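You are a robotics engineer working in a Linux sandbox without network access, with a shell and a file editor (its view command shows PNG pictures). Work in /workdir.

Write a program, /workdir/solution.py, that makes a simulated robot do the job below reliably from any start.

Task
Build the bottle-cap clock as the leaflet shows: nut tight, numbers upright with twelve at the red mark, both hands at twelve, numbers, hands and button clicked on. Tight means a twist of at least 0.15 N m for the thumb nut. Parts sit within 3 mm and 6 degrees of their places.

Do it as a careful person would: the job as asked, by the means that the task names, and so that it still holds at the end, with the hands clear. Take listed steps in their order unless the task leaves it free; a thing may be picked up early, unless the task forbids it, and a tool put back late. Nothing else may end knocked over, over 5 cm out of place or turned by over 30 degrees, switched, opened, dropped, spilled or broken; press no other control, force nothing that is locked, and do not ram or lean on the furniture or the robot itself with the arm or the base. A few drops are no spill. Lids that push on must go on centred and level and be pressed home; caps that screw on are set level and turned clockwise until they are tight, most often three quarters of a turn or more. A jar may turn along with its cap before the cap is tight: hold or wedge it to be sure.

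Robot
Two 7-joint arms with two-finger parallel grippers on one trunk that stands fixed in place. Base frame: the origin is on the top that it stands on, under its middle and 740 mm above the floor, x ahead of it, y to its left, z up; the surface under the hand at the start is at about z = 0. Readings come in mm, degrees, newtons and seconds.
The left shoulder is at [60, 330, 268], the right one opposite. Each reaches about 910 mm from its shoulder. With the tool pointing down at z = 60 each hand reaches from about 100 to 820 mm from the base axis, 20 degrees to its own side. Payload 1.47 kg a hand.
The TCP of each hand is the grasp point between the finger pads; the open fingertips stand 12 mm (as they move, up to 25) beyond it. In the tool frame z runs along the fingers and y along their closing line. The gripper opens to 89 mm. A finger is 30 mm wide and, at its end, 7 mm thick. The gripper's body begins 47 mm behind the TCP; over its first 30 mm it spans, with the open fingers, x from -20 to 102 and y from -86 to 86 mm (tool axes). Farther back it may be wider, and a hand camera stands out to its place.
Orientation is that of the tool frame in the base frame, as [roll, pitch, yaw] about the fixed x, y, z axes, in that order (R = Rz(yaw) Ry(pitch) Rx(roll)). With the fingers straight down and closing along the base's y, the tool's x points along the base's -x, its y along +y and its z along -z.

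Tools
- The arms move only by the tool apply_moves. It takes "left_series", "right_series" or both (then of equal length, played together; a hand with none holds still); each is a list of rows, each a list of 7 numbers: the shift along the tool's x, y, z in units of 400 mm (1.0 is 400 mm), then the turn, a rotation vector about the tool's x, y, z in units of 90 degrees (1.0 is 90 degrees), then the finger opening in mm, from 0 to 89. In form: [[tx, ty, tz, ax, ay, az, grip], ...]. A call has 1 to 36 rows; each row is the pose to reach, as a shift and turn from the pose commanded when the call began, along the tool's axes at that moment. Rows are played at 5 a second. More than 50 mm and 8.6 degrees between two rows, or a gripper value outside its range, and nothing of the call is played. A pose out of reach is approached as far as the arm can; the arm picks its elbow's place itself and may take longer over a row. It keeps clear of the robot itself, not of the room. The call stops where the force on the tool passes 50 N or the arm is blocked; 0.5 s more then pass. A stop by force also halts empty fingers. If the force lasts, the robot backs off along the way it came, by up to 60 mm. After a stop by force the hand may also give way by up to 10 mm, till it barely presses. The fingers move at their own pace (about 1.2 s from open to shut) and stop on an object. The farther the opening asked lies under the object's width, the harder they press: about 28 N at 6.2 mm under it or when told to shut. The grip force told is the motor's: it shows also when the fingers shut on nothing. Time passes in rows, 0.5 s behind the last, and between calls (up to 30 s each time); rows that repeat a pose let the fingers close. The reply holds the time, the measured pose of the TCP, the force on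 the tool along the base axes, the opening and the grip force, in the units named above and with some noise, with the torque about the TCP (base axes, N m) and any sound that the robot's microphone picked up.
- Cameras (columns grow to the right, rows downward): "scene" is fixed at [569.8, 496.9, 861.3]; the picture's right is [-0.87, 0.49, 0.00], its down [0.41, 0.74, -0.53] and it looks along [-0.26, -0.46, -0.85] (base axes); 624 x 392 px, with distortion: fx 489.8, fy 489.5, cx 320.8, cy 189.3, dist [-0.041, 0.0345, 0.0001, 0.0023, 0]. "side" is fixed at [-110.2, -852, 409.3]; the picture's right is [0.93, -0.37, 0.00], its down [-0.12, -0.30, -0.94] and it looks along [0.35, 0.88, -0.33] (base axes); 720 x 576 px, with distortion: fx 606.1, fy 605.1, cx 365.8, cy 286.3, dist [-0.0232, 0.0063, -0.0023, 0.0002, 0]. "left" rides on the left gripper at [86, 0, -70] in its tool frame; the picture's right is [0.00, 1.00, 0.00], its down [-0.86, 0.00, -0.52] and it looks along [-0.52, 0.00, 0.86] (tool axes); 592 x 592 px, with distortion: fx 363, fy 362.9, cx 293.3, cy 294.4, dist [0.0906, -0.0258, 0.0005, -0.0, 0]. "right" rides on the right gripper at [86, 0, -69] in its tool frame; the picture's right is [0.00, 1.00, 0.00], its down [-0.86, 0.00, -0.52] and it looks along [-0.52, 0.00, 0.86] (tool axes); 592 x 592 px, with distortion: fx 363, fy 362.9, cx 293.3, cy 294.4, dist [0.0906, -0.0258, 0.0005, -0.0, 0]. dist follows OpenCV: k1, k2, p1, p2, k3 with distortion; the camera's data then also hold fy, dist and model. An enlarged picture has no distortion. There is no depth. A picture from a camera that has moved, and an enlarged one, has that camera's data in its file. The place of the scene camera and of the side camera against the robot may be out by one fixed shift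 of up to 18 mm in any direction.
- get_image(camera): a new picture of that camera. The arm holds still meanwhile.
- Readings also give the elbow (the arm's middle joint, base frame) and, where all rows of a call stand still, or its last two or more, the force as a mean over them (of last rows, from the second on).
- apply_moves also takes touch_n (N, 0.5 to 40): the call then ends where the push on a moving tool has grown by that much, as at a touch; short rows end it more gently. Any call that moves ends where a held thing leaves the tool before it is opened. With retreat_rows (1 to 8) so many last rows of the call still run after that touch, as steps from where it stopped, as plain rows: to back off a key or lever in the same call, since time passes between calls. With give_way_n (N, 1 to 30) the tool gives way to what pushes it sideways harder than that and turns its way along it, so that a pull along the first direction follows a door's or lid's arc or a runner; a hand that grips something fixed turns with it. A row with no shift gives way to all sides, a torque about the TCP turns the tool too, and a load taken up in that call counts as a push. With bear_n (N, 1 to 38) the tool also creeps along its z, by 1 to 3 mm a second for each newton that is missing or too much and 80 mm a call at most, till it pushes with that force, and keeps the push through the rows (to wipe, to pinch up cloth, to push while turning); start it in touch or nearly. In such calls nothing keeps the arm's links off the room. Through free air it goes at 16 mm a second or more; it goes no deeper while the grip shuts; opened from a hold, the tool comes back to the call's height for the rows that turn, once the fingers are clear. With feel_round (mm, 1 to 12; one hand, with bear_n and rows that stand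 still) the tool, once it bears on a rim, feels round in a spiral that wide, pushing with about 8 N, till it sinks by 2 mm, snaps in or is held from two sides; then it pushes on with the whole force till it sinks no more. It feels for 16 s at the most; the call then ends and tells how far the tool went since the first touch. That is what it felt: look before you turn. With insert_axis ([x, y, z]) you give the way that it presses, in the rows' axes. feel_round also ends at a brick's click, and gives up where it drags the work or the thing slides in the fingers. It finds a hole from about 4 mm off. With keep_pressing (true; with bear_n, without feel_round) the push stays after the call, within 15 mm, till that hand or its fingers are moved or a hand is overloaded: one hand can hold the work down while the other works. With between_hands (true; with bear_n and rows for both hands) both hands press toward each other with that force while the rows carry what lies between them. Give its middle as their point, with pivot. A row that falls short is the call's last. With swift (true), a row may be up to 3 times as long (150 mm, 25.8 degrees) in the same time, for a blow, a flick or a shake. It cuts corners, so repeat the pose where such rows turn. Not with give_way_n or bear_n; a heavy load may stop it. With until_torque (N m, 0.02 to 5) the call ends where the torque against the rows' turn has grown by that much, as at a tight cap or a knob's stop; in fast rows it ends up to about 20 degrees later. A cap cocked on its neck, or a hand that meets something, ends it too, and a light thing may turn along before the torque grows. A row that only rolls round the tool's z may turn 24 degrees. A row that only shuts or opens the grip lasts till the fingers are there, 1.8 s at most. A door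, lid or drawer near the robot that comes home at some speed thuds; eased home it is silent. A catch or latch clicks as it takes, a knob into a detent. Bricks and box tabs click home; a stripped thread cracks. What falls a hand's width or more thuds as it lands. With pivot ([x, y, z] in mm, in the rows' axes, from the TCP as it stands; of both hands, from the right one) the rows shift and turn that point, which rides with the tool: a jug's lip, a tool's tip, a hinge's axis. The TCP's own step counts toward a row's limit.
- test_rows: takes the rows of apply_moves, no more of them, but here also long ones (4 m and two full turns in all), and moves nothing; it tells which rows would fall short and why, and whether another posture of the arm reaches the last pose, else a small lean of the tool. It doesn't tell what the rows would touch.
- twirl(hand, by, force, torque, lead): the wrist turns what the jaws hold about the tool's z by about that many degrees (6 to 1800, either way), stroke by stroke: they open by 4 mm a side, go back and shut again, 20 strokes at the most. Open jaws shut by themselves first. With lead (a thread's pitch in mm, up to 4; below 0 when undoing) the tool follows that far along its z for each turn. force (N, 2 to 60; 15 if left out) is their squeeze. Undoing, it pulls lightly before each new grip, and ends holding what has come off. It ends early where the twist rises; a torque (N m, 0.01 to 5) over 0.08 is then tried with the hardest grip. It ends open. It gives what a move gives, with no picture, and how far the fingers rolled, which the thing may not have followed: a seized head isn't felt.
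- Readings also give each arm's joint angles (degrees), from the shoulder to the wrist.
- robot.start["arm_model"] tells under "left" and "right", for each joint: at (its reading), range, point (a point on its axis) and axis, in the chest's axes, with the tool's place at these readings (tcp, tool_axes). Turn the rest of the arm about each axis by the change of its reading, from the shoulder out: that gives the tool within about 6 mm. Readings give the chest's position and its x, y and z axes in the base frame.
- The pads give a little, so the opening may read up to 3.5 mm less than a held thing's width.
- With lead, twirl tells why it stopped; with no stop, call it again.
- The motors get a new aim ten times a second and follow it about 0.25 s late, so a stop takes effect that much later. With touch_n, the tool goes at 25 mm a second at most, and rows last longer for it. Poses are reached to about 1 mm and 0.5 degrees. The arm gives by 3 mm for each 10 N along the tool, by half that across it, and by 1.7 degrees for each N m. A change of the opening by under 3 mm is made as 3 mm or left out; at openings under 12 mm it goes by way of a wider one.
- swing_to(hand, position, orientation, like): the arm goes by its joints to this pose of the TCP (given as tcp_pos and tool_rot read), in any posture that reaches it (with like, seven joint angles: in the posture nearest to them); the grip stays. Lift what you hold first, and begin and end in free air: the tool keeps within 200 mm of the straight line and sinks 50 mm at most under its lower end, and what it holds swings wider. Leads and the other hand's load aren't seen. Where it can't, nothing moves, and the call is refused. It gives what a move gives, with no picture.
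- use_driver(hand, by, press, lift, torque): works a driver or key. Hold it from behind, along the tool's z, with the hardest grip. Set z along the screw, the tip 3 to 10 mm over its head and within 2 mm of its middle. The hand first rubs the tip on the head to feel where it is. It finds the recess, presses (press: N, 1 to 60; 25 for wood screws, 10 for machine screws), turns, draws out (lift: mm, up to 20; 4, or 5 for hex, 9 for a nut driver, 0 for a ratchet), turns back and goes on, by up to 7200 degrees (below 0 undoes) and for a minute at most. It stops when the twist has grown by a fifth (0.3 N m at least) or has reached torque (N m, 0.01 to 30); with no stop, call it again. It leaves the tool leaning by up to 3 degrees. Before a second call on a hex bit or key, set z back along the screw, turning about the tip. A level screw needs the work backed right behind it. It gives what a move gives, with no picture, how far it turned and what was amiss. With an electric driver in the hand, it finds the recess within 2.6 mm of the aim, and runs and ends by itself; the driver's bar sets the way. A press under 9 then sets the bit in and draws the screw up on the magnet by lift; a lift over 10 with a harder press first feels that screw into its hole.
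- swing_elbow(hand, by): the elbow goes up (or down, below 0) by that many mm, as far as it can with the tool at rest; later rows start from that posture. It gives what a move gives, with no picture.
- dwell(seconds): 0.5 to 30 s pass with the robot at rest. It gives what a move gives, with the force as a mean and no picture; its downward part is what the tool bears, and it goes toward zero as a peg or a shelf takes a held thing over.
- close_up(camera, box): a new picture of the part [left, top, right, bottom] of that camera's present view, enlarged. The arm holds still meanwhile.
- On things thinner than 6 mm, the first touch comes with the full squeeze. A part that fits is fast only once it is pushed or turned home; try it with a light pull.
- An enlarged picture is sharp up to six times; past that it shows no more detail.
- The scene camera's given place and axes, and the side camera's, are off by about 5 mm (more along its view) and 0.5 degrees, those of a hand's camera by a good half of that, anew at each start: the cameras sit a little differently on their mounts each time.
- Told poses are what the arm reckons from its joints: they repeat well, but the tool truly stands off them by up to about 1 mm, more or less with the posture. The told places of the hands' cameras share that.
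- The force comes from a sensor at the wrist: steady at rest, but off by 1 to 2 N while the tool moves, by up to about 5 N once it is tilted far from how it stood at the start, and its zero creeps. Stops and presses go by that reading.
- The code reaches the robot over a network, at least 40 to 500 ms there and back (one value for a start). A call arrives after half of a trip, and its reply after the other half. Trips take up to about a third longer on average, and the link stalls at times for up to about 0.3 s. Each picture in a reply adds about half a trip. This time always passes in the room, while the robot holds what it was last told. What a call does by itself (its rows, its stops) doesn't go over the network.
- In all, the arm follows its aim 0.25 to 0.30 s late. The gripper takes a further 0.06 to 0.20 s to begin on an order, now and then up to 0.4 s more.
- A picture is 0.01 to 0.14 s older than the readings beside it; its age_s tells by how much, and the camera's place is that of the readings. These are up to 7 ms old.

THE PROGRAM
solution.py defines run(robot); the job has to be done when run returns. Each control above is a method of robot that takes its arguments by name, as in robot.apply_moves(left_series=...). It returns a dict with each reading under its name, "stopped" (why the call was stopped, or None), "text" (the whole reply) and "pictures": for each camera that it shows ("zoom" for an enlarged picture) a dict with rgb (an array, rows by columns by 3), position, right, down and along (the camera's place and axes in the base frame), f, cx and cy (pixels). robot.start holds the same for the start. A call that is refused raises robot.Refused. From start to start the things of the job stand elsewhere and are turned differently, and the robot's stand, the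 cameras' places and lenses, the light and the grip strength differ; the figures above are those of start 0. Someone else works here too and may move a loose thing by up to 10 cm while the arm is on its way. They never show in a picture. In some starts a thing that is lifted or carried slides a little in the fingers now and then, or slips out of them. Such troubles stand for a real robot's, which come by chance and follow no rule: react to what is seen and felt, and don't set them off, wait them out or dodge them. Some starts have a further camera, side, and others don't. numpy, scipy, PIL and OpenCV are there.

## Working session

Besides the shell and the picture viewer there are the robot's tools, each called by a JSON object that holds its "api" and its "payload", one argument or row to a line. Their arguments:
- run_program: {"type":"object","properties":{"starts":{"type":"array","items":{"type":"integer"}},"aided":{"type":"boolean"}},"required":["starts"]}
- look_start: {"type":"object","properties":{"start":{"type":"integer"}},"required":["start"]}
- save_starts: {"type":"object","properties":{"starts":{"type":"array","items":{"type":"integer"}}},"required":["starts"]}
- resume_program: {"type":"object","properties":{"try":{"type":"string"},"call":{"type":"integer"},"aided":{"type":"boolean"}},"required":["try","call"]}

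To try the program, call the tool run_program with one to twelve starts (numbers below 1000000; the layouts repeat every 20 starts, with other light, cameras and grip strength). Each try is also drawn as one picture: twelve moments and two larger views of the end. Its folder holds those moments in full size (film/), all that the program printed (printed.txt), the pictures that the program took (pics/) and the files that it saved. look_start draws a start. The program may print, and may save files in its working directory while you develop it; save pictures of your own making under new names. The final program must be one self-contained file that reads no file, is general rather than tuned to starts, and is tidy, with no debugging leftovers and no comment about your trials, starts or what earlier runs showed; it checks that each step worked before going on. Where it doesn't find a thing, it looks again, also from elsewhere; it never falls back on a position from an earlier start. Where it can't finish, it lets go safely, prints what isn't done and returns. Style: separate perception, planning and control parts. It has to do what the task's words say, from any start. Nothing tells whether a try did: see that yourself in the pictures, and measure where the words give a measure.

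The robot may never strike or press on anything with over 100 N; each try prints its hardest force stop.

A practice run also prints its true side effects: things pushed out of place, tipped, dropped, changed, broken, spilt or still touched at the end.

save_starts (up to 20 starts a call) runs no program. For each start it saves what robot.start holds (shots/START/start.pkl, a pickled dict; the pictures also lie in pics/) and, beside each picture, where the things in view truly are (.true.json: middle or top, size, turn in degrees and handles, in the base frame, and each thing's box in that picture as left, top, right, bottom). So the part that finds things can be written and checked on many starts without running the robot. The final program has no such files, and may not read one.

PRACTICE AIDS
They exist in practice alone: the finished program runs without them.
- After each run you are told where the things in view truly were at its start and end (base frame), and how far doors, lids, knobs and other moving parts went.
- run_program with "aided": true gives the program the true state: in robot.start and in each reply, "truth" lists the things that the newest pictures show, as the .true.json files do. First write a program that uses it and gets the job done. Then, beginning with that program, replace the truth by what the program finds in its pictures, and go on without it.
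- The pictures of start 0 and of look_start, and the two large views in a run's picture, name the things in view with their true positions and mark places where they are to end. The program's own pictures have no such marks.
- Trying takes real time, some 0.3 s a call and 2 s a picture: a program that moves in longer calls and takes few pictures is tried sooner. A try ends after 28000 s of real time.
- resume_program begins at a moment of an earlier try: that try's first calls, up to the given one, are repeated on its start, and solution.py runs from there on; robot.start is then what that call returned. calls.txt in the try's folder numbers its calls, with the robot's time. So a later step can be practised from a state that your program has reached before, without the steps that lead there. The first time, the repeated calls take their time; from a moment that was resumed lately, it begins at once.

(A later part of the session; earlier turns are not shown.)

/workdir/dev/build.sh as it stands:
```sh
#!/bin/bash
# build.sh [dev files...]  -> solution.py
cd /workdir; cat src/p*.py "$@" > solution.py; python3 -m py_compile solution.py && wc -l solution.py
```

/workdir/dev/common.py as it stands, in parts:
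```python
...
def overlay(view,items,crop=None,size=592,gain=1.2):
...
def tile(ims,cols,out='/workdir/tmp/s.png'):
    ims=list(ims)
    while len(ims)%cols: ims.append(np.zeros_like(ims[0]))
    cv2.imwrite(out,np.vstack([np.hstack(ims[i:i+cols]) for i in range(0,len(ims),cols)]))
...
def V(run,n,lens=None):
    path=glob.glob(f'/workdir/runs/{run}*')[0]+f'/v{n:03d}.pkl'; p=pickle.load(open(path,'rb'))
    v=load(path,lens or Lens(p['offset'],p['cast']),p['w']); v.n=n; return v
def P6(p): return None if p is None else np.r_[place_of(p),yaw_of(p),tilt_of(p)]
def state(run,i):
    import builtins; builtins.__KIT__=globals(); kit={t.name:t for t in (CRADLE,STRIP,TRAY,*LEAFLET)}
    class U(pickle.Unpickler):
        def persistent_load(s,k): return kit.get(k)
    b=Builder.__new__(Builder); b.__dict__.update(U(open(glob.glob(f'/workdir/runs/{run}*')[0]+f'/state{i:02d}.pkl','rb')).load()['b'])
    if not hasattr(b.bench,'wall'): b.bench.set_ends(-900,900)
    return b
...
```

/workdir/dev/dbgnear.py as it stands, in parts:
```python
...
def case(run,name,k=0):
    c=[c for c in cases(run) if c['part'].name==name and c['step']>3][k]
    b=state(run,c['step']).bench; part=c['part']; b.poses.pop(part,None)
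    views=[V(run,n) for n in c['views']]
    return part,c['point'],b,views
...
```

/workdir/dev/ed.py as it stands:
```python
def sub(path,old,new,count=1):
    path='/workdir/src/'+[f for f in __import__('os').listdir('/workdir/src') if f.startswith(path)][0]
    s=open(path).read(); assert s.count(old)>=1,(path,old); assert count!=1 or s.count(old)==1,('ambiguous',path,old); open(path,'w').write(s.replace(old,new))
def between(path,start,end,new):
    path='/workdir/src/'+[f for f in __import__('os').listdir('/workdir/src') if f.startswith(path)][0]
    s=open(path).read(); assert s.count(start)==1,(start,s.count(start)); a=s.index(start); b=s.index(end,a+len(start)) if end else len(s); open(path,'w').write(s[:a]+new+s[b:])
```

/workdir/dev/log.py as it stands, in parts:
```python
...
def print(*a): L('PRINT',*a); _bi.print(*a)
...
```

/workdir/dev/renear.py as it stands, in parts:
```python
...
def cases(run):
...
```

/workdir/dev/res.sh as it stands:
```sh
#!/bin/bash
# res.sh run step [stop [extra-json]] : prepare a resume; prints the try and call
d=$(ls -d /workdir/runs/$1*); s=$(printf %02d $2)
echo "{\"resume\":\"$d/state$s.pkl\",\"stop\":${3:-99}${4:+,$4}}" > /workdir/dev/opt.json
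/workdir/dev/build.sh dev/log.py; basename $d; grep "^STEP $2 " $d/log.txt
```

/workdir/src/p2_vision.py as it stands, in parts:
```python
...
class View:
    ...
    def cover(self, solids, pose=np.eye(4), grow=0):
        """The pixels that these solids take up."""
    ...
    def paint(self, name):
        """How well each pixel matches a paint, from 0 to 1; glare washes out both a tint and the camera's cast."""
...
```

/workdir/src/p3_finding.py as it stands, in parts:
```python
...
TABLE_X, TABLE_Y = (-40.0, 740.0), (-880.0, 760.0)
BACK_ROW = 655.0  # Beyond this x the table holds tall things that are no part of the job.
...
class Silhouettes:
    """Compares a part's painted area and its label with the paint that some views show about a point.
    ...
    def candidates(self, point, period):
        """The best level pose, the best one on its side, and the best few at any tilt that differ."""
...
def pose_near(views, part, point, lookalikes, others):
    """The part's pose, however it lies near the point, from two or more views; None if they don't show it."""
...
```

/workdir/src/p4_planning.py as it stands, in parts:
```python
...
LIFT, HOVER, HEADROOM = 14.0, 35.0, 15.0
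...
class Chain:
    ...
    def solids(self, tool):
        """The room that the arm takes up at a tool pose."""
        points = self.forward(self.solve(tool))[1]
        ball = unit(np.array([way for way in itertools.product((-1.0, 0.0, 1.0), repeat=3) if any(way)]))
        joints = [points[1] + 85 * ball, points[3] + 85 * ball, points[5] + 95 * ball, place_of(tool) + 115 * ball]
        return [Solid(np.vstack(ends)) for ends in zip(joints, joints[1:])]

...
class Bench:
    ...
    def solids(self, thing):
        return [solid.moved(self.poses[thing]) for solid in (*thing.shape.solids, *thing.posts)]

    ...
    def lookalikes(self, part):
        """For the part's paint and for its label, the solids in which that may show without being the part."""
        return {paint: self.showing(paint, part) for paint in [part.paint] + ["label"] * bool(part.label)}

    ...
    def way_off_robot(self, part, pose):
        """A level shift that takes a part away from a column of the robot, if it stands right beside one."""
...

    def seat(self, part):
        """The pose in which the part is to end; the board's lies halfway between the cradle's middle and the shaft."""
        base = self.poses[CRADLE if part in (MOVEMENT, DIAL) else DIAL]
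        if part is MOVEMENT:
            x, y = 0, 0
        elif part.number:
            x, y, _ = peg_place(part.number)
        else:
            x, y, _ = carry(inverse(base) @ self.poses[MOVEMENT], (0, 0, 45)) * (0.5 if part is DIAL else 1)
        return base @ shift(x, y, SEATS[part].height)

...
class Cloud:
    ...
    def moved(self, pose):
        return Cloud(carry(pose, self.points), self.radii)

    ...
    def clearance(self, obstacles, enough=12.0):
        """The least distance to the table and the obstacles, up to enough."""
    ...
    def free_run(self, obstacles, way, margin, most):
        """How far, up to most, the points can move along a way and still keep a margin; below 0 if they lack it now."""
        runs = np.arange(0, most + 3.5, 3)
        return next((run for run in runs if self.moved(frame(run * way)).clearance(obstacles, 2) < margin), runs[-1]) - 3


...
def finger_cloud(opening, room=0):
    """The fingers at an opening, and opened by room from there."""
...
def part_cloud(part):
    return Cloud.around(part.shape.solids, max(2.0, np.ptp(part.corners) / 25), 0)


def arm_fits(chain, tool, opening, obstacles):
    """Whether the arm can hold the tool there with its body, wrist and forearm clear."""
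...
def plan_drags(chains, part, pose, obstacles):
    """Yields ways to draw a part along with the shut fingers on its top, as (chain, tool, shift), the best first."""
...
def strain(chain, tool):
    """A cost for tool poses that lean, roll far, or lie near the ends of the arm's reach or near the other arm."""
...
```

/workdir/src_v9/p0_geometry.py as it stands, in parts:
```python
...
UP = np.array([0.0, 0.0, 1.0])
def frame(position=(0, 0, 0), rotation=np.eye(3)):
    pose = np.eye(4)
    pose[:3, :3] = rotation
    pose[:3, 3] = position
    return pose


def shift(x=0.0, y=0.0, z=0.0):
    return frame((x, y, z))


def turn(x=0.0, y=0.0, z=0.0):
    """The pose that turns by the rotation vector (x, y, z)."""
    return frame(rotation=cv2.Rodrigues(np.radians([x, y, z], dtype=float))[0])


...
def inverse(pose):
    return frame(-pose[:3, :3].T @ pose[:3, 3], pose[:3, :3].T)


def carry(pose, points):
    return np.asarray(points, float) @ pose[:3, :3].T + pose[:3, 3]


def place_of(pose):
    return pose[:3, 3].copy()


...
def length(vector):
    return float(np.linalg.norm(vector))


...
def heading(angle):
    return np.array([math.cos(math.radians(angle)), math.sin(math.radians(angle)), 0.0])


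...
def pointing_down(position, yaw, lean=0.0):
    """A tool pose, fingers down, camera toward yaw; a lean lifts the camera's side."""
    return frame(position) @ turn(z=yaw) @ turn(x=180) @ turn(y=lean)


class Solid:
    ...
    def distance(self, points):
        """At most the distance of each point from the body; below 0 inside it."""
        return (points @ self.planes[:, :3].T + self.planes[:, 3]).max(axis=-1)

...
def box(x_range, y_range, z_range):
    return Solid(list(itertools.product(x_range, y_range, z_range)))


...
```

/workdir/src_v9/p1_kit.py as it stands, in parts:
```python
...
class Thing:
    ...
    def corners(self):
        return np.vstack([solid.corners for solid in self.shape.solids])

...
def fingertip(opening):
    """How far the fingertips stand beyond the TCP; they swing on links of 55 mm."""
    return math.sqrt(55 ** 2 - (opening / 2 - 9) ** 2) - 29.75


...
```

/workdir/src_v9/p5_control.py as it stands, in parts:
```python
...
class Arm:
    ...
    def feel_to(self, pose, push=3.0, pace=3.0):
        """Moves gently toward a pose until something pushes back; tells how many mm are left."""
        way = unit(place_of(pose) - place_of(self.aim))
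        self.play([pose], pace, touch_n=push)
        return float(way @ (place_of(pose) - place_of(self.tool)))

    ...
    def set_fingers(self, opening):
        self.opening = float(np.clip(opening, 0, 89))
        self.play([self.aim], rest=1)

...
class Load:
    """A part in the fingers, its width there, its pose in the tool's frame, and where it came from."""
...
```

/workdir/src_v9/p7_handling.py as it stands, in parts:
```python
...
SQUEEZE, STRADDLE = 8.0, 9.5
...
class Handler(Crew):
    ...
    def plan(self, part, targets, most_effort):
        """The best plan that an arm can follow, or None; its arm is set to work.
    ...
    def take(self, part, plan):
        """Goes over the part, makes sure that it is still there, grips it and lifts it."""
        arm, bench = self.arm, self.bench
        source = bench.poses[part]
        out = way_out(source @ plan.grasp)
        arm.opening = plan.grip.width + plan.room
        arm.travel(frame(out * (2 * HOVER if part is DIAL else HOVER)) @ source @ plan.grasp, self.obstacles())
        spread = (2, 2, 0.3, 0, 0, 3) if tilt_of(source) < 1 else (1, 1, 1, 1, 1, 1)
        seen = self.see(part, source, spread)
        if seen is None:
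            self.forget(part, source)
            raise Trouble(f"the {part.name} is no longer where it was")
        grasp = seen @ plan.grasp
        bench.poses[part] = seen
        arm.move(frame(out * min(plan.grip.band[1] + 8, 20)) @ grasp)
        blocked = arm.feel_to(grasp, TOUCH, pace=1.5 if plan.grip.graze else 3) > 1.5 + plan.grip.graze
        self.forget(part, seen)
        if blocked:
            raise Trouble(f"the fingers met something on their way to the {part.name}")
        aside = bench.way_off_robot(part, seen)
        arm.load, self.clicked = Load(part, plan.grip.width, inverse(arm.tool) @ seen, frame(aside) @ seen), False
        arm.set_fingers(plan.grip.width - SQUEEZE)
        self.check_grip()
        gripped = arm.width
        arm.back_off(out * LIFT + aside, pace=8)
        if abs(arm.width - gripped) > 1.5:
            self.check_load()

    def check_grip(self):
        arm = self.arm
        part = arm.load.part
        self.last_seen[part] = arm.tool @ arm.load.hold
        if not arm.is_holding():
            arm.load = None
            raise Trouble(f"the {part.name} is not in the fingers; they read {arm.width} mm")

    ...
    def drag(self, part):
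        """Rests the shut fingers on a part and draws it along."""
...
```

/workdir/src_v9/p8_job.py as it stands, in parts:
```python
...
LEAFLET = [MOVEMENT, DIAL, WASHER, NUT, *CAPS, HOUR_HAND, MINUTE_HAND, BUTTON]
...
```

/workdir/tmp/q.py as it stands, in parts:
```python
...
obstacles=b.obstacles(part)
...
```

```bash
cd /workdir && cat > tmp/e.py <<'EOF'
exec(open('dev/ed.py').read())
between('p4','def plan_drags','class Space','''def plan_drags(chains, part, pose, obstacles):
    """Yields ways to draw a part along with the shut fingers on its top, as (chain, tool, shift), the best first."""
    body = carry(pose, part.shape.solids[0].corners)
    top = np.r_[body[:, :2].mean(axis=0), body[:, 2].max() - 1]
    near = [solid for solid in obstacles if solid.distance(top) < 150]
    sliding, drags = part_cloud(part).moved(shift(z=1.5) @ pose), []
    walls = [solid for solid in near if solid.high[2] > sliding.points[:, 2].min()]
    margin = min(sliding.clearance(near), 0) - 1
    touches = [top] + [top + part.width / 3 * heading(angle) for angle in range(0, 360, 45)]
    for sector in range(0, 360, 15):
        runs = {angle: sliding.free_run(near, heading(angle), margin, 60) for angle in (sector, sector - 5, sector + 5)}
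        angle = max(runs, key=runs.get)
        for touch, spin, lean in itertools.product(touches, (0, 90, 180, 270), (0, 30)):
            tool = pointing_down(touch, angle + spin, lean) @ shift(15 * bool(lean), 0, -fingertip(0))
            fingers = finger_cloud(0).moved(tool)
            run = fingers.free_run(near, heading(angle), 0, runs[angle]) if runs[angle] > 8 else 0
            if run > 8:
                room = min([40, *(solid.distance(body.mean(axis=0) + run * heading(angle)) for solid in walls)])
                cost = (length(touch - top) - run - room) / 8 - 2 * fingers.clearance(near, 1)
                drags += [(cost + strain(chain, tool), chain, tool, run * heading(angle)) for chain in chains]
    for _, chain, tool, way in sorted(drags, key=lambda drag: drag[0]):
        if all(arm_fits(chain, frame(step) @ tool, 0, obstacles) for step in (HOVER * UP, 0 * way, way)):
            yield chain, tool, way


''')
EOF
python3 tmp/e.py; python3 tmp/q.py | head -22; cat tmp/regA.txt tmp/regB.txt | wc -l;  grep DIFF tmp/reg?.txt | cut -c1-220
```

```text
[ 406.13 -179.32   10.1     1.99  168.14] [ 433.71 -307.26    0.    -85.83    0.  ]
False [ 408.81 -183.19   35.15   -0.    180.  ] [-60.   0.   0.]
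False [ 405.27 -184.66   35.15   -0.    180.  ] [-60.   0.   0.]
False [ 401.74 -183.19   35.15   -0.    180.  ] [-60.   0.   0.]
True [ 405.27 -184.66   35.15   -0.    180.  ] [-60.   0.   0.]
True [ 401.74 -183.19   35.15   -0.    180.  ] [-60.   0.   0.]
True [ 408.81 -183.19   35.15   -0.    180.  ] [-60.   0.   0.]
True [ 401.74 -183.19   35.15  180.    180.  ] [-60.   0.   0.]
True [ 405.27 -184.66   35.15  180.    180.  ] [-60.   0.   0.]
1.434603762
[ 416.32 -178.62    9.38    2.08  179.14] [ 433.71 -307.26    0.    -85.83    0.  ]
True [ 412.75 -182.84   37.22  -90.    150.  ] [-60.   0.   0.]
False [ 416.28 -182.83   37.22   90.    150.  ] [-60.   0.   0.]
False [ 412.75 -182.84   37.22  -90.    150.  ] [-60.   0.   0.]
False [ 412.62 -181.37   37.22  100.    150.  ] [-29.54  -5.21   0.  ]
True [ 411.15 -179.29   37.22 -100.    150.  ] [-14.77   2.6    0.  ]
False [ 411.15 -179.29   37.22 -100.    150.  ] [-14.77   2.6    0.  ]
0.5389186560000017
[ 416.28 -178.56    8.49] -1 [(0, np.float64(42.0)), (5, np.float64(33.0)), (10, np.float64(15.0)), (15, np.float64(9.0)), (160, np.float64(9.0)), (165, np.float64(9.0)), (170, np.float64(15.0)), (175, np.float64(36.0)), (180, np.float64(60.0)), (185, np.float64(60.0)), (190, np.float64(30.0)), (195, np.float64(15.0)), (200, np.float64(9.0)), (345, np.float64(9.0)), (350, np.float64(12.0)), (355, np.float64(18.0))]
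0 0 0.2 30 -0.6 -3.0
0 -0.3 0.2 0 -0.7 -3.0
0 -0.3 0.2 30 -0.5 -3.0
53
tmp/regA.txt:059_start161 washer [36, 37, 38] old [418.69, -176.37, 21.43, 170.84, 179.83] new [ 418.68 -176.37   19.83  170.02    0.18] DIFF 3.1s
tmp/regB.txt:031_start63 nut [68, 69] old [508.81, -20.98, 8.99, 16.2, 179.57] new [ 508.77  -21.03    0.   -165.79    0.47] DIFF 2.1s
tmp/regB.txt:031_start63 cap 12 [79, 80, 81] old None new [217.77 -25.94  21.6  -31.72  37.99] DIFF 4.0s
tmp/regB.txt:031_start63 cap 12 [86, 87, 88] old None new [217.86 -25.86  21.99 -31.4   38.14] DIFF 4.8s
tmp/regB.txt:031_start63 cap 12 [91, 92, 93] old None new [217.85 -25.84  21.76 -31.52  38.1 ] DIFF 4.3s
tmp/regB.txt:031_start63 cap 12 [100, 101, 102] old None new [217.73 -25.91  21.69 -31.49  38.07] DIFF 4.3s
tmp/regB.txt:031_start63 cap 12 [107, 108, 109] old None new [217.94 -25.69  22.05 -31.73  37.85] DIFF 4.6s
tmp/regB.txt:031_start66 nut [39, 40, 41] old [540.44, 67.85, 9.59, 11.68, 179.79] new [540.4   67.84   0.59  11.69   0.22] DIFF 2.6s
```

```bash
cd /workdir && cat > tmp/e.py <<'EOF'
exec(open('dev/ed.py').read())
sub('p4','''    body = carry(pose, part.shape.solids[0].corners)
    top = np.r_[body[:, :2].mean(axis=0), body[:, 2].max() - 1]
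''','''    body = part.shape.solids[0].moved(pose)
    middle = body.corners.mean(axis=0)
    top = middle + UP * next(rise for rise in np.arange(0, 99, 0.25) if body.distance(middle + (rise + 1) * UP) > 0)
''')
sub('p4','solid.distance(body.mean(axis=0) + run * heading(angle))','solid.distance(middle + run * heading(angle))')
sub('p4','''    def seat(self, part):
''','''    def way_from_under(self, part, pose, fingers):
        """A level shift that draws a part out from under anything that it would lift along, such as the rim of a cap."""
        near = [solid for solid in self.obstacles(part) if solid.distance(place_of(pose)) < 120]
        cloud = part_cloud(part).moved(shift(z=1.5) @ pose)
        roofs = [solid for solid in near if solid.low[2] > cloud.points[:, 2].min()]

        def is_free(way, margin):
            return cloud.moved(frame(way)).free_run(roofs, UP, margin, LIFT) >= LIFT

        if is_free(0 * UP, 0.5):
            return 0 * UP
        ways, margin = [], min(cloud.clearance(near), 0) - 0.5
        for way in map(heading, range(0, 360, 10)):
            most = min(cloud.free_run(near, way, margin, 50), fingers.moved(shift(z=1)).free_run(near, way, 0.5, 50))
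            ways += itertools.islice((run * way for run in np.arange(3, most + 1, 3) if is_free(run * way, 2)), 1)
        return min(ways, key=length, default=0 * UP)

    def seat(self, part):
''')
sub('p7','''        aside = bench.way_off_robot(part, seen)
        arm.load, self.clicked = Load(part, plan.grip.width, inverse(arm.tool) @ seen, frame(aside) @ seen), False
        arm.set_fingers(plan.grip.width - SQUEEZE)
        self.check_grip()
        gripped = arm.width
''','''        slide = bench.way_from_under(part, seen, finger_cloud(round(plan.grip.width)).moved(arm.tool))
        aside = bench.way_off_robot(part, seen)
        arm.load, self.clicked = Load(part, plan.grip.width, inverse(arm.tool) @ seen, frame(slide + aside) @ seen), False
        arm.set_fingers(plan.grip.width - SQUEEZE)
        self.check_grip()
        gripped = arm.width
        if slide.any():
            arm.feel_to(frame(slide + UP) @ arm.aim, 8)
''')
EOF
python3 tmp/e.py; python3 tmp/q.py | head -4; cat > tmp/q2.py <<'EOF'
__name__="lib"; exec(open("/workdir/dev/dbgnear.py").read())
part,point,b,views=case('059_start167','minute hand',0)
pose=frame((378.57,-328.12,32.93))@turn(z=8.81)
tool=pointing_down((376.4,-333.2,60.8),68.8-180+180)
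t=time.process_time(); print(b.way_from_under(part,pose,finger_cloud(15).moved(tool)),time.process_time()-t)
# normal cases must give no shift
for run in ('059_start160','059_start161','059_start162','059_start164','059_start165','059_start167','059_start169','059_start172','059_start174','059_start176','059_start178','059_start179'):
    out=[]
    for step,part in zip([1,2]+list(range(4,21)),LEAFLET):
        try: b=state(run,step).bench
        except Exception as e: continue
        if part in b.poses:
            t=time.process_time(); w=b.way_from_under(part,b.poses[part],finger_cloud(15).moved(pointing_down((0,0,500),0))); t=time.process_time()-t
            if w.any() or t>0.1: out.append((part.name,w,round(t,2)))
    print(run,out)
EOF
python3 tmp/q2.py
```

```text
[ 406.13 -179.32   10.1     1.99  168.14] [ 433.71 -307.26    0.    -85.83    0.  ]
True [ 401.74 -183.93   38.17  -90.    150.  ] [-60.   0.   0.]
True [ 405.27 -185.39   38.17  -90.    150.  ] [-60.   0.   0.]
True [ 408.81 -183.93   38.17  -90.    150.  ] [-60.   0.   0.]
[0. 0. 0.] 0.316022398
059_start160 [('board', array([0., 0., 0.]), 0.62), ('washer', array([0., 0., 0.]), 0.14), ('nut', array([0., 0., 0.]), 0.42), ('cap 12', array([0., 0., 0.]), 0.52), ('cap 3', array([0., 0., 0.]), 0.53), ('cap 6', array([0., 0., 0.]), 0.52), ('cap 9', array([0., 0., 0.]), 0.52), ('cap 1', array([0., 0., 0.]), 0.47), ('cap 4', array([0., 0., 0.]), 0.47), ('cap 7', array([0., 0., 0.]), 0.45), ('cap 10', array([0., 0., 0.]), 0.47), ('cap 2', array([0., 0., 0.]), 0.45), ('cap 5', array([0., 0., 0.]), 0.46), ('cap 8', array([0., 0., 0.]), 0.43), ('cap 11', array([0., 0., 0.]), 0.44), ('hour hand', array([0., 0., 0.]), 0.36), ('minute hand', array([0., 0., 0.]), 0.26), ('button', array([0., 0., 0.]), 0.15)]
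059_start161 [('board', array([0., 0., 0.]), 0.53), ('washer', array([0., 0., 0.]), 0.14), ('nut', array([0., 0., 0.]), 0.38), ('cap 12', array([0., 0., 0.]), 0.43), ('cap 3', array([0., 0., 0.]), 0.44), ('cap 6', array([0., 0., 0.]), 0.47), ('cap 9', array([0., 0., 0.]), 0.48), ('cap 1', array([0., 0., 0.]), 0.44), ('cap 4', array([0., 0., 0.]), 0.42), ('cap 7', array([0., 0., 0.]), 0.46), ('cap 10', array([0., 0., 0.]), 0.46), ('cap 2', array([0., 0., 0.]), 0.44), ('cap 5', array([0., 0., 0.]), 0.44), ('cap 8', array([0., 0., 0.]), 0.42), ('cap 11', array([0., 0., 0.]), 0.42), ('hour hand', array([0., 0., 0.]), 0.37), ('minute hand', array([0., 0., 0.]), 0.27), ('button', array([0., 0., 0.]), 0.3)]
059_start162 [('board', array([0., 0., 0.]), 0.56), ('washer', array([0., 0., 0.]), 0.13), ('nut', array([0., 0., 0.]), 0.39), ('cap 12', array([0., 0., 0.]), 0.52), ('cap 3', array([0., 0., 0.]), 0.55), ('cap 6', array([0., 0., 0.]), 0.52), ('cap 9', array([0., 0., 0.]), 0.5), ('cap 1', array([0., 0., 0.]), 0.46), ('cap 4', array([0., 0., 0.]), 0.44), ('cap 7', array([0., 0., 0.]), 0.51), ('cap 10', array([0., 0., 0.]), 0.48), ('cap 2', array([0., 0., 0.]), 0.46), ('cap 5', array([0., 0., 0.]), 0.45), ('cap 8', array([0., 0., 0.]), 0.42), ('cap 11', array([0., 0., 0.]), 0.43), ('hour hand', array([0., 0., 0.]), 0.34), ('minute hand', array([0., 0., 0.]), 0.15), ('button', array([0., 0., 0.]), 0.14)]
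059_start164 [('board', array([0., 0., 0.]), 0.54), ('washer', array([0., 0., 0.]), 0.12), ('nut', array([0., 0., 0.]), 0.36), ('cap 12', array([0., 0., 0.]), 0.56), ('cap 3', array([0., 0., 0.]), 0.53), ('cap 6', array([0., 0., 0.]), 0.48), ('cap 9', array([0., 0., 0.]), 0.52), ('cap 1', array([0., 0., 0.]), 0.44), ('cap 4', array([0., 0., 0.]), 0.42), ('cap 7', array([0., 0., 0.]), 0.47), ('cap 10', array([0., 0., 0.]), 0.5), ('cap 2', array([0., 0., 0.]), 0.48), ('cap 5', array([0., 0., 0.]), 0.44), ('cap 8', array([0., 0., 0.]), 0.4), ('cap 11', array([0., 0., 0.]), 0.41), ('hour hand', array([0., 0., 0.]), 0.15), ('minute hand', array([0., 0., 0.]), 0.14), ('button', array([0., 0., 0.]), 0.14)]
059_start165 [('board', array([0., 0., 0.]), 0.54), ('washer', array([0., 0., 0.]), 0.13), ('nut', array([0., 0., 0.]), 0.38), ('cap 12', array([0., 0., 0.]), 0.51), ('cap 3', array([0., 0., 0.]), 0.54), ('cap 6', array([0., 0., 0.]), 0.46), ('cap 9', array([0., 0., 0.]), 0.52), ('cap 1', array([0., 0., 0.]), 0.46), ('cap 4', array([0., 0., 0.]), 0.45), ('cap 7', array([0., 0., 0.]), 0.5), ('cap 10', array([0., 0., 0.]), 0.47), ('cap 2', array([0., 0., 0.]), 0.5), ('cap 5', array([0., 0., 0.]), 0.44), ('cap 8', array([0., 0., 0.]), 0.41), ('cap 11', array([0., 0., 0.]), 0.44), ('hour hand', array([0., 0., 0.]), 0.33), ('minute hand', array([0., 0., 0.]), 0.16), ('button', array([0., 0., 0.]), 0.16)]
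059_start167 [('board', array([0., 0., 0.]), 0.57), ('washer', array([0., 0., 0.]), 0.12), ('nut', array([0., 0., 0.]), 0.35), ('cap 12', array([0., 0., 0.]), 0.51), ('cap 3', array([0., 0., 0.]), 0.45), ('cap 6', array([0., 0., 0.]), 0.47), ('cap 9', array([0., 0., 0.]), 0.49), ('cap 1', array([0., 0., 0.]), 0.45), ('cap 4', array([0., 0., 0.]), 0.42), ('cap 7', array([0., 0., 0.]), 0.49), ('cap 10', array([0., 0., 0.]), 0.44), ('cap 2', array([0., 0., 0.]), 0.47), ('cap 5', array([0., 0., 0.]), 0.44), ('cap 8', array([0., 0., 0.]), 0.41), ('cap 11', array([0., 0., 0.]), 0.43), ('hour hand', array([0., 0., 0.]), 0.31), ('minute hand', array([0., 0., 0.]), 0.17), ('button', array([0., 0., 0.]), 0.28)]
059_start169 [('board', array([0., 0., 0.]), 0.57), ('washer', array([0., 0., 0.]), 0.12), ('nut', array([0., 0., 0.]), 0.21), ('cap 12', array([0., 0., 0.]), 0.55), ('cap 3', array([0., 0., 0.]), 0.51), ('cap 6', array([0., 0., 0.]), 0.5), ('cap 9', array([0., 0., 0.]), 0.53), ('cap 1', array([0., 0., 0.]), 0.45), ('cap 4', array([0., 0., 0.]), 0.44), ('cap 7', array([0., 0., 0.]), 0.43), ('cap 10', array([0., 0., 0.]), 0.53), ('cap 2', array([0., 0., 0.]), 0.46), ('cap 5', array([0., 0., 0.]), 0.46), ('cap 8', array([0., 0., 0.]), 0.42), ('cap 11', array([0., 0., 0.]), 0.42), ('hour hand', array([0., 0., 0.]), 0.31), ('minute hand', array([0., 0., 0.]), 0.17), ('button', array([0., 0., 0.]), 0.17)]
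059_start172 [('board', array([0., 0., 0.]), 0.58), ('washer', array([0., 0., 0.]), 0.12), ('nut', array([0., 0., 0.]), 0.35), ('cap 12', array([0., 0., 0.]), 0.55), ('cap 3', array([0., 0., 0.]), 0.54), ('cap 6', array([0., 0., 0.]), 0.48), ('cap 9', array([0., 0., 0.]), 0.53), ('cap 1', array([0., 0., 0.]), 0.47), ('cap 4', array([0., 0., 0.]), 0.44), ('cap 7', array([0., 0., 0.]), 0.51), ('cap 10', array([0., 0., 0.]), 0.53), ('cap 2', array([0., 0., 0.]), 0.49), ('cap 5', array([0., 0., 0.]), 0.45), ('cap 8', array([0., 0., 0.]), 0.42), ('cap 11', array([0., 0., 0.]), 0.44), ('hour hand', array([0., 0., 0.]), 0.16), ('minute hand', array([0., 0., 0.]), 0.21), ('button', array([0., 0., 0.]), 0.26)]
059_start174 [('board', array([0., 0., 0.]), 0.55), ('washer', array([0., 0., 0.]), 0.13), ('nut', array([0., 0., 0.]), 0.41), ('cap 12', array([0., 0., 0.]), 0.52), ('cap 3', array([0., 0., 0.]), 0.47), ('cap 6', array([0., 0., 0.]), 0.48), ('cap 9', array([0., 0., 0.]), 0.46), ('cap 1', array([0., 0., 0.]), 0.46), ('cap 4', array([0., 0., 0.]), 0.43), ('cap 7', array([0., 0., 0.]), 0.5), ('cap 10', array([0., 0., 0.]), 0.45), ('cap 2', array([0., 0., 0.]), 0.44), ('cap 5', array([0., 0., 0.]), 0.44), ('cap 8', array([0., 0., 0.]), 0.4), ('cap 11', array([0., 0., 0.]), 0.42), ('hour hand', array([0., 0., 0.]), 0.35), ('minute hand', array([0., 0., 0.]), 0.27), ('button', array([0., 0., 0.]), 0.15)]
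059_start176 [('board', array([0., 0., 0.]), 0.53), ('washer', array([0., 0., 0.]), 0.13), ('nut', array([0., 0., 0.]), 0.31), ('cap 12', array([0., 0., 0.]), 0.5), ('cap 3', array([0., 0., 0.]), 0.53), ('cap 6', array([0., 0., 0.]), 0.47), ('cap 9', array([0., 0., 0.]), 0.52), ('cap 1', array([0., 0., 0.]), 0.44), ('cap 4', array([0., 0., 0.]), 0.42), ('cap 7', array([0., 0., 0.]), 0.48), ('cap 10', array([0., 0., 0.]), 0.44), ('cap 2', array([0., 0., 0.]), 0.45), ('cap 5', array([0., 0., 0.]), 0.43), ('cap 8', array([0., 0., 0.]), 0.4), ('cap 11', array([0., 0., 0.]), 0.41), ('hour hand', array([0., 0., 0.]), 0.33), ('minute hand', array([0., 0., 0.]), 0.16)]
059_start178 [('board', array([0., 0., 0.]), 0.55), ('washer', array([0., 0., 0.]), 0.14), ('nut', array([0., 0., 0.]), 0.35), ('cap 12', array([0., 0., 0.]), 0.51), ('cap 3', array([0., 0., 0.]), 0.47), ('cap 6', array([0., 0., 0.]), 0.49), ('cap 9', array([0., 0., 0.]), 0.47), ('cap 1', array([0., 0., 0.]), 0.45), ('cap 4', array([0., 0., 0.]), 0.43), ('cap 7', array([0., 0., 0.]), 0.47), ('cap 10', array([0., 0., 0.]), 0.46), ('cap 2', array([0., 0., 0.]), 0.44), ('cap 5', array([0., 0., 0.]), 0.43), ('cap 8', array([0., 0., 0.]), 0.4), ('cap 11', array([0., 0., 0.]), 0.41), ('hour hand', array([0., 0., 0.]), 0.32), ('minute hand', array([0., 0., 0.]), 0.23), ('button', array([0., 0., 0.]), 0.24)]
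059_start179 [('board', array([0., 0., 0.]), 0.52), ('washer', array([0., 0., 0.]), 0.12), ('nut', array([0., 0., 0.]), 0.2), ('cap 12', array([0., 0., 0.]), 0.43), ('cap 3', array([0., 0., 0.]), 0.5), ('cap 6', array([0., 0., 0.]), 0.49), ('cap 9', array([0., 0., 0.]), 0.46), ('cap 1', array([0., 0., 0.]), 0.47), ('cap 4', array([0., 0., 0.]), 0.44), ('cap 7', array([0., 0., 0.]), 0.44), ('cap 10', array([0., 0., 0.]), 0.47), ('cap 2', array([0., 0., 0.]), 0.44), ('cap 5', array([0., 0., 0.]), 0.46), ('cap 8', array([0., 0., 0.]), 0.43), ('cap 11', array([0., 0., 0.]), 0.42), ('hour hand', array([0., 0., 0.]), 0.31), ('minute hand', array([0., 0., 0.]), 0.16), ('button', array([0., 0., 0.]), 0.15)]
```

```bash
cd /workdir && cat > tmp/e.py <<'EOF'
exec(open('dev/ed.py').read())
between('p4','        roofs = [solid for solid in near if solid.low[2]','    def seat(self, part):','''        roofs = [solid for solid in near if solid.low[2] > cloud.points[:, 2].min()]
        rising = np.vstack([cloud.points + z * UP for z in np.arange(0, LIFT, 3)])

        def is_free(way, margin):
            return all(solid.distance(rising + way).min() > margin for solid in roofs)

        if is_free(0, 0.5):
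            return np.zeros(3)
        ways, margin = [], min(cloud.clearance(near), 0) - 0.5
        for way in map(heading, range(0, 360, 10)):
            most = min(cloud.free_run(near, way, margin, 50), fingers.moved(shift(z=1)).free_run(near, way, 0.5, 50))
            ways += itertools.islice((run * way for run in np.arange(3, most + 1, 3) if is_free(run * way, 2)), 1)
        return min(ways, key=length, default=np.zeros(3))

''')
EOF
python3 tmp/e.py; sed -i 's/t>0.1/t>0.3/' tmp/q2.py; python3 tmp/q2.py | cut -c1-200
```

```text
[-26.59  -4.69   0.  ] 0.3828584159999999
059_start160 []
059_start161 []
059_start162 []
059_start164 []
059_start165 []
059_start167 []
059_start169 []
059_start172 []
059_start174 []
059_start176 []
059_start178 []
059_start179 []
```

```bash
cd /workdir && for r in 162 165 167 178; do echo $r; grep -A3 -E "^INJECT (hour|minute) hand" runs/059_start$r/log.txt | cut -c1-120 | head -8; done; grep DIFF tmp/reg?.txt | cut -c1-200 | tail -n +9; cat tmp/reg?.txt | wc -l
```

```text
162
INJECT hour hand at [380.67, -48.35, 85.57]
    l #1000 1934.4 [350.2, -10.5, 108.5, -4.1, 0.4] w 23.2 F [0.1, 0.0, -0.3]
    l #1001 1936.0 [350.3, -10.6, 108.5, -4.2, 0.4] w 6.5 F [0.3, -0.1, -0.2]
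PRINT Setback: INJECTED drop.
--
INJECT minute hand at [478.93, -232.55, 41.17]
    r #1125 2156.8 [475.1, -172.6, 61.6, 88.2, 0.3] w 23.2 F [-0.9, 0.9, -1.5]
    r #1126 2158.4 [475.5, -172.0, 61.5, 88.1, 0.2] w 6.5 F [-0.6, 0.9, -1.4]
165
INJECT hour hand at [416.16, -184.4, 62.24]
    r #903 1550.8 [378.9, -109.9, 86.4, -20.1, 0.4] w 23.1 F [-0.1, -1.5, -1.2]
    r #904 1552.2 [378.9, -110.1, 86.3, -20.2, 0.4] w 6.4 F [-0.2, -1.5, -1.3]
PRINT Setback: INJECTED drop.
167
INJECT hour hand at [386.84, -334.64, 85.63]
    r #912 1691.1 [344.8, -300.4, 108.1, 0.2, 0.3] w 23.2 F [-0.7, -0.1, -1.2]
    r #913 1692.7 [344.8, -300.4, 108.0, 0.2, 0.3] w 6.4 F [-0.9, -0.1, -1.1]
PRINT Setback: INJECTED drop.
--
INJECT minute hand at [402.96, -324.1, 87.72]
    r #984 1798.8 [345.2, -301.1, 108.8, -0.4, 0.6] w 23.2 F [-0.2, -0.1, -0.7]
    r #985 1800.4 [345.2, -301.1, 108.7, 0.1, 0.6] w 6.4 F [-0.2, -0.2, -1.0]
178
INJECT hour hand at [436.3, -154.55, 52.25]
    r #813 1577.1 [397.7, -77.5, 85.8, -25.8, 0.2] w 23.1 F [0.3, -0.2, -0.3]
    r #814 1578.7 [397.7, -77.7, 85.7, -25.9, 0.2] w 6.5 F [0.3, 0.0, -0.2]
PRINT Setback: INJECTED drop.
--
INJECT minute hand at [437.44, -69.12, 64.12]
    r #959 1842.2 [362.2, -14.0, 108.4, -5.5, 0.3] w 23.1 F [0.0, -0.2, -0.2]
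    r #960 1843.8 [362.3, -14.0, 108.3, -5.5, 0.3] w 6.5 F [0.0, -0.2, -0.2]
tmp/regB.txt:031_start63 cap 12 [100, 101, 102] old None new [217.73 -25.91  21.69 -31.49  38.07] DIFF 4.3s
tmp/regB.txt:031_start63 cap 12 [107, 108, 109] old None new [217.94 -25.69  22.05 -31.73  37.85] DIFF 4.6s
tmp/regB.txt:031_start66 nut [39, 40, 41] old [540.44, 67.85, 9.59, 11.68, 179.79] new [540.4   67.84   0.59  11.69   0.22] DIFF 2.6s
tmp/regB.txt:031_start66 minute hand [161, 162, 163] old None new [343.07 199.73  57.9   -9.91   4.75] DIFF 14.3s
tmp/regB.txt:031_start70 movement [11, 12, 13] old [144.34, 220.9, -0.66, -28.02, 0.57] new None DIFF 8.7s
tmp/regB.txt:031_start70 nut [61, 62, 63] old [390.76, -140.71, 18.55, 7.53, 179.6] new [ 390.73 -140.76    9.55    7.51    0.37] DIFF 3.0s
124
```

```bash
cd /workdir && cat > tmp/q3.py <<'EOF'
__name__="lib"; exec(open("/workdir/dev/renear.py").read())
def explain(run,name,k=0):
    c=[c for c in cases(run) if c['part'].name==name][k]
    b=state(run,c['step']+(c['step']==3)).bench; part=c['part']; b.poses.pop(part,None); point=c['point']
    if not hasattr(b,'back_row'): b.back_row=box((BACK_ROW + 15, TABLE_X[1] + 100), TABLE_Y, (0, 230))
    views=[V(run,n) for n in c['views']]; others=b.near(point-5*UP,part); look=b.lookalikes(part)
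    S=Silhouettes(views,part,point,look,others); ims=[overlay(v,[],size=400) for v in views]
    for v in views: ims.append(cv2.resize(np.dstack([np.uint8(255*v.paint(part.paint))]*3),(400,400)))
    for g in S.candidates(point,90): print(P6(g),S.cover(g))
    print(P6(pose_near(views,part,point,look,others)))
    tile(ims,3)
explain(sys.argv[1],sys.argv[2])
EOF
python3 tmp/q3.py 031_start70 movement
```

```text
[106.16 228.86  -6.9    0.     0.  ] (np.float32(-636.94495), np.float32(2569.898))
[104.97 203.11  17.02 166.41  82.9 ] (np.float32(-518.0791), np.float32(2406.4314))
[105.64 218.3   -4.59 105.46  45.  ] (np.float32(-126.681366), np.float32(1705.6549))
[105.64 229.42   6.59  95.29 135.  ] (np.float32(-121.95902), np.float32(1657.8901))
[107.69 234.23   6.59  -5.15 135.  ] (np.float32(-136.50273), np.float32(1677.3293))
None
```

View /workdir/tmp/s.png

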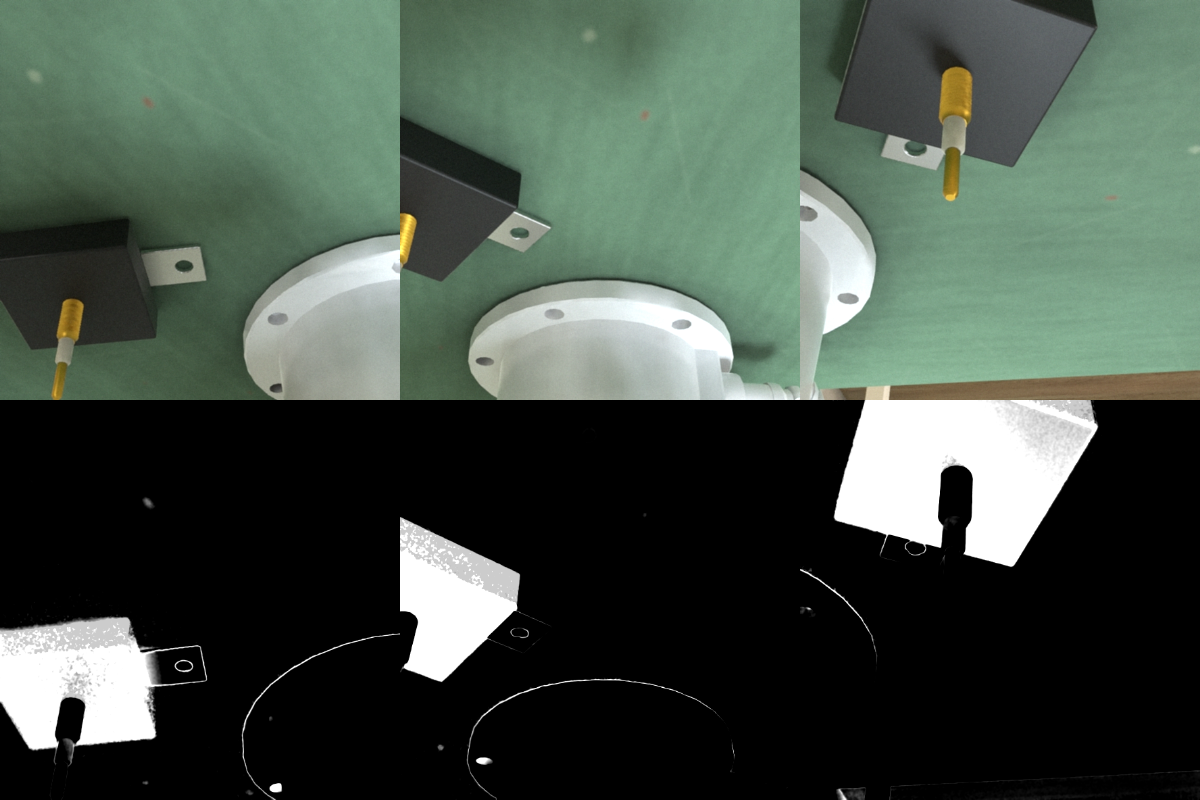

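```bash
cd /workdir && dev/res.sh 059_start167 19 21 '"sync":"right","exec":"self.forget(K[\"minute hand\"], frame((403,-324,40))); self.arm.load=None; self.let_go()"'
```

```text
2997 solution.py
059_start167
STEP 19 minute hand after call 972 real 1733
```

{"api": "resume_program", "payload": {
  "try": "059_start167",
  "call": 985
}}

```text
start 167: the program ran to its end; ended at 1937 s after 89 calls; force stops 0; side effects: none; picture: runs/060_start167/film.png
truly, at the start (base frame, mm): clock movement middle [107.0, -107.0, 29.0], turned -5.0 degrees; clock face board middle [379.0, -72.0, 42.0], turned -94.0 degrees; steel washer middle [414.0, -515.0, 21.0], turned -91.0 degrees; number cap middle [201.0, -483.0, 26.0], turned -117.0 degrees; number cap middle [168.0, -523.0, 26.0], turned -154.0 degrees; number cap middle [136.0, -564.0, 26.0], turned -124.0 degrees; number cap middle [103.0, -605.0, 26.0], turned -99.0 degrees; number cap middle [241.0, -515.0, 26.0], turned -139.0 degrees; number cap middle [209.0, -556.0, 26.0], turned -111.0 degrees; number cap middle [176.0, -596.0, 26.0], turned -161.0 degrees; number cap middle [144.0, -637.0, 26.0], turned -121.0 degrees; number cap middle [282.0, -547.0, 26.0], turned -144.0 degrees; number cap middle [249.0, -588.0, 26.0], turned -105.0 degrees; number cap middle [217.0, -629.0, 26.0], turned -135.0 degrees; number cap middle [185.0, -669.0, 26.0], turned -94.0 degrees; thumb nut middle [466.0, -539.0, 15.0], turned -161.0 degrees
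truly, at the end (base frame, mm): clock movement middle [357.0, -300.0, 41.0], turned -91.0 degrees; clock face board middle [345.0, -300.0, 35.0], turned -90.0 degrees; steel washer middle [345.0, -299.0, 34.0], turned -52.0 degrees; number cap middle [273.0, -259.0, 40.0], turned -90.0 degrees; number cap middle [386.0, -371.0, 40.0], turned -89.0 degrees; number cap middle [415.0, -259.0, 40.0], turned -90.0 degrees; number cap middle [304.0, -371.0, 40.0], turned -90.0 degrees; number cap middle [344.0, -218.0, 40.0], turned -90.0 degrees; number cap middle [427.0, -300.0, 40.0], turned -90.0 degrees; number cap middle [274.0, -341.0, 40.0], turned -90.0 degrees; number cap middle [416.0, -341.0, 40.0], turned -90.0 degrees; number cap middle [345.0, -382.0, 40.0], turned -90.0 degrees; number cap middle [385.0, -229.0, 40.0], turned -90.0 degrees; number cap middle [263.0, -301.0, 40.0], turned -90.0 degrees; number cap middle [303.0, -229.0, 40.0], turned -90.0 degrees; thumb nut middle [345.0, -300.0, 39.0], turned -142.0 degrees
The clock is built.
```

```bash
cd /workdir && grep -E "PRINT|heard|plan |onshaft" runs/060_start167/log.txt | cut -c1-160; dev/res.sh 059_start165 18 21 '"sync":"right","exec":"self.forget(K[\"hour hand\"], frame((416,-184,40))); self.arm.load=None; self.let_go()"'
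```

```text
  plan minute hand R grasp [376.7, -332.7, 60.5, 68.8, 0.0] to [342.0, -305.2, 84.3, 59.9, 0.0] part [344.54, -300.92, 56.54, -0.07, 0.05] room 8.0 hold [5.0, -
  onshaft minute hand v 12 [-0.43, 0.76, 1.84, -1.86, 3.98] shown 0.78
  onshaft minute hand v 13 [0.66, 0.24, 1.38, -0.92, 0.49] shown 0.87
    r #1024 1886.9 [345.8, -300.3, 89.7, -1.6, 0.2] w 9.6 F [-10.7, -2.3, 25.0] heard: snap
  onshaft minute hand v 15 [0.48, 0.06, 0.27, -0.78, 0.21] shown 0.91
  plan button R grasp [435.1, -683.9, 36.9, -44.0, 0.0] to [344.6, -301.0, 92.6, 14.9, 0.1] part [344.62, -301.02, 65.91, 59.93, 0.05] room 8.0 hold [-0.0, -0.0
    r #1050 1923.9 [345.3, -300.2, 92.4, 14.5, 0.2] w 12.8 F [-4.3, -0.3, 7.3] heard: snap
PRINT The clock is built.
2997 solution.py
059_start165
STEP 18 hour hand after call 884 real 1708
```

{"api": "resume_program", "payload": {
  "try": "059_start165",
  "call": 904
}}

```text
start 165: the program ran to its end; ended at 2533 s after 471 calls; force stops 3, the hardest at 50 N; side effects: none; picture: runs/061_start165/film.png
truly, at the start (base frame, mm): clock movement middle [160.0, 28.0, 29.0], turned 6.0 degrees; clock face board middle [370.0, 182.0, 42.0], turned -103.0 degrees; steel washer middle [408.0, -218.0, 21.0], turned -86.0 degrees; number cap middle [205.0, -221.0, 26.0], turned -85.0 degrees; number cap middle [199.0, -273.0, 26.0], turned -122.0 degrees; number cap middle [193.0, -325.0, 26.0], turned -92.0 degrees; number cap middle [186.0, -376.0, 26.0], turned -67.0 degrees; number cap middle [257.0, -228.0, 26.0], turned -107.0 degrees; number cap middle [251.0, -279.0, 26.0], turned -79.0 degrees; number cap middle [244.0, -331.0, 26.0], turned -129.0 degrees; number cap middle [238.0, -383.0, 26.0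], turned -89.0 degrees; number cap middle [309.0, -234.0, 26.0], turned -112.0 degrees; number cap middle [302.0, -286.0, 26.0], turned -73.0 degrees; number cap middle [296.0, -337.0, 26.0], turned -103.0 degrees; number cap middle [289.0, -389.0, 26.0], turned -62.0 degrees; thumb nut middle [477.0, -280.0, 15.0], turned 73.0 degrees
truly, at the end (base frame, mm): clock movement middle [357.0, -50.0, 41.0], turned -91.0 degrees; clock face board middle [345.0, -50.0, 35.0], turned -90.0 degrees; steel washer middle [345.0, -50.0, 34.0], turned -68.0 degrees; number cap middle [274.0, -9.0, 40.0], turned -91.0 degrees; number cap middle [386.0, -121.0, 40.0], turned -90.0 degrees; number cap middle [416.0, -9.0, 40.0], turned -90.0 degrees; number cap middle [304.0, -121.0, 40.0], turned -91.0 degrees; number cap middle [345.0, 32.0, 40.0], turned -90.0 degrees; number cap middle [427.0, -50.0, 40.0], turned -90.0 degrees; number cap middle [274.0, -91.0, 40.0], turned -90.0 degrees; number cap middle [416.0, -91.0, 40.0], turned -90.0 degrees; number cap middle [345.0, -132.0, 40.0], turned -90.0 degrees; number cap middle [386.0, 21.0, 40.0], turned -91.0 degrees; number cap middle [263.0, -50.0, 40.0], turned -90.0 degrees; number cap middle [304.0, 21.0, 40.0], turned -90.0 degrees; thumb nut middle [345.0, -50.0, 39.0], turned 97.0 degrees
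Setback: the hour hand does not come to lie upright.
The clock is built.
```

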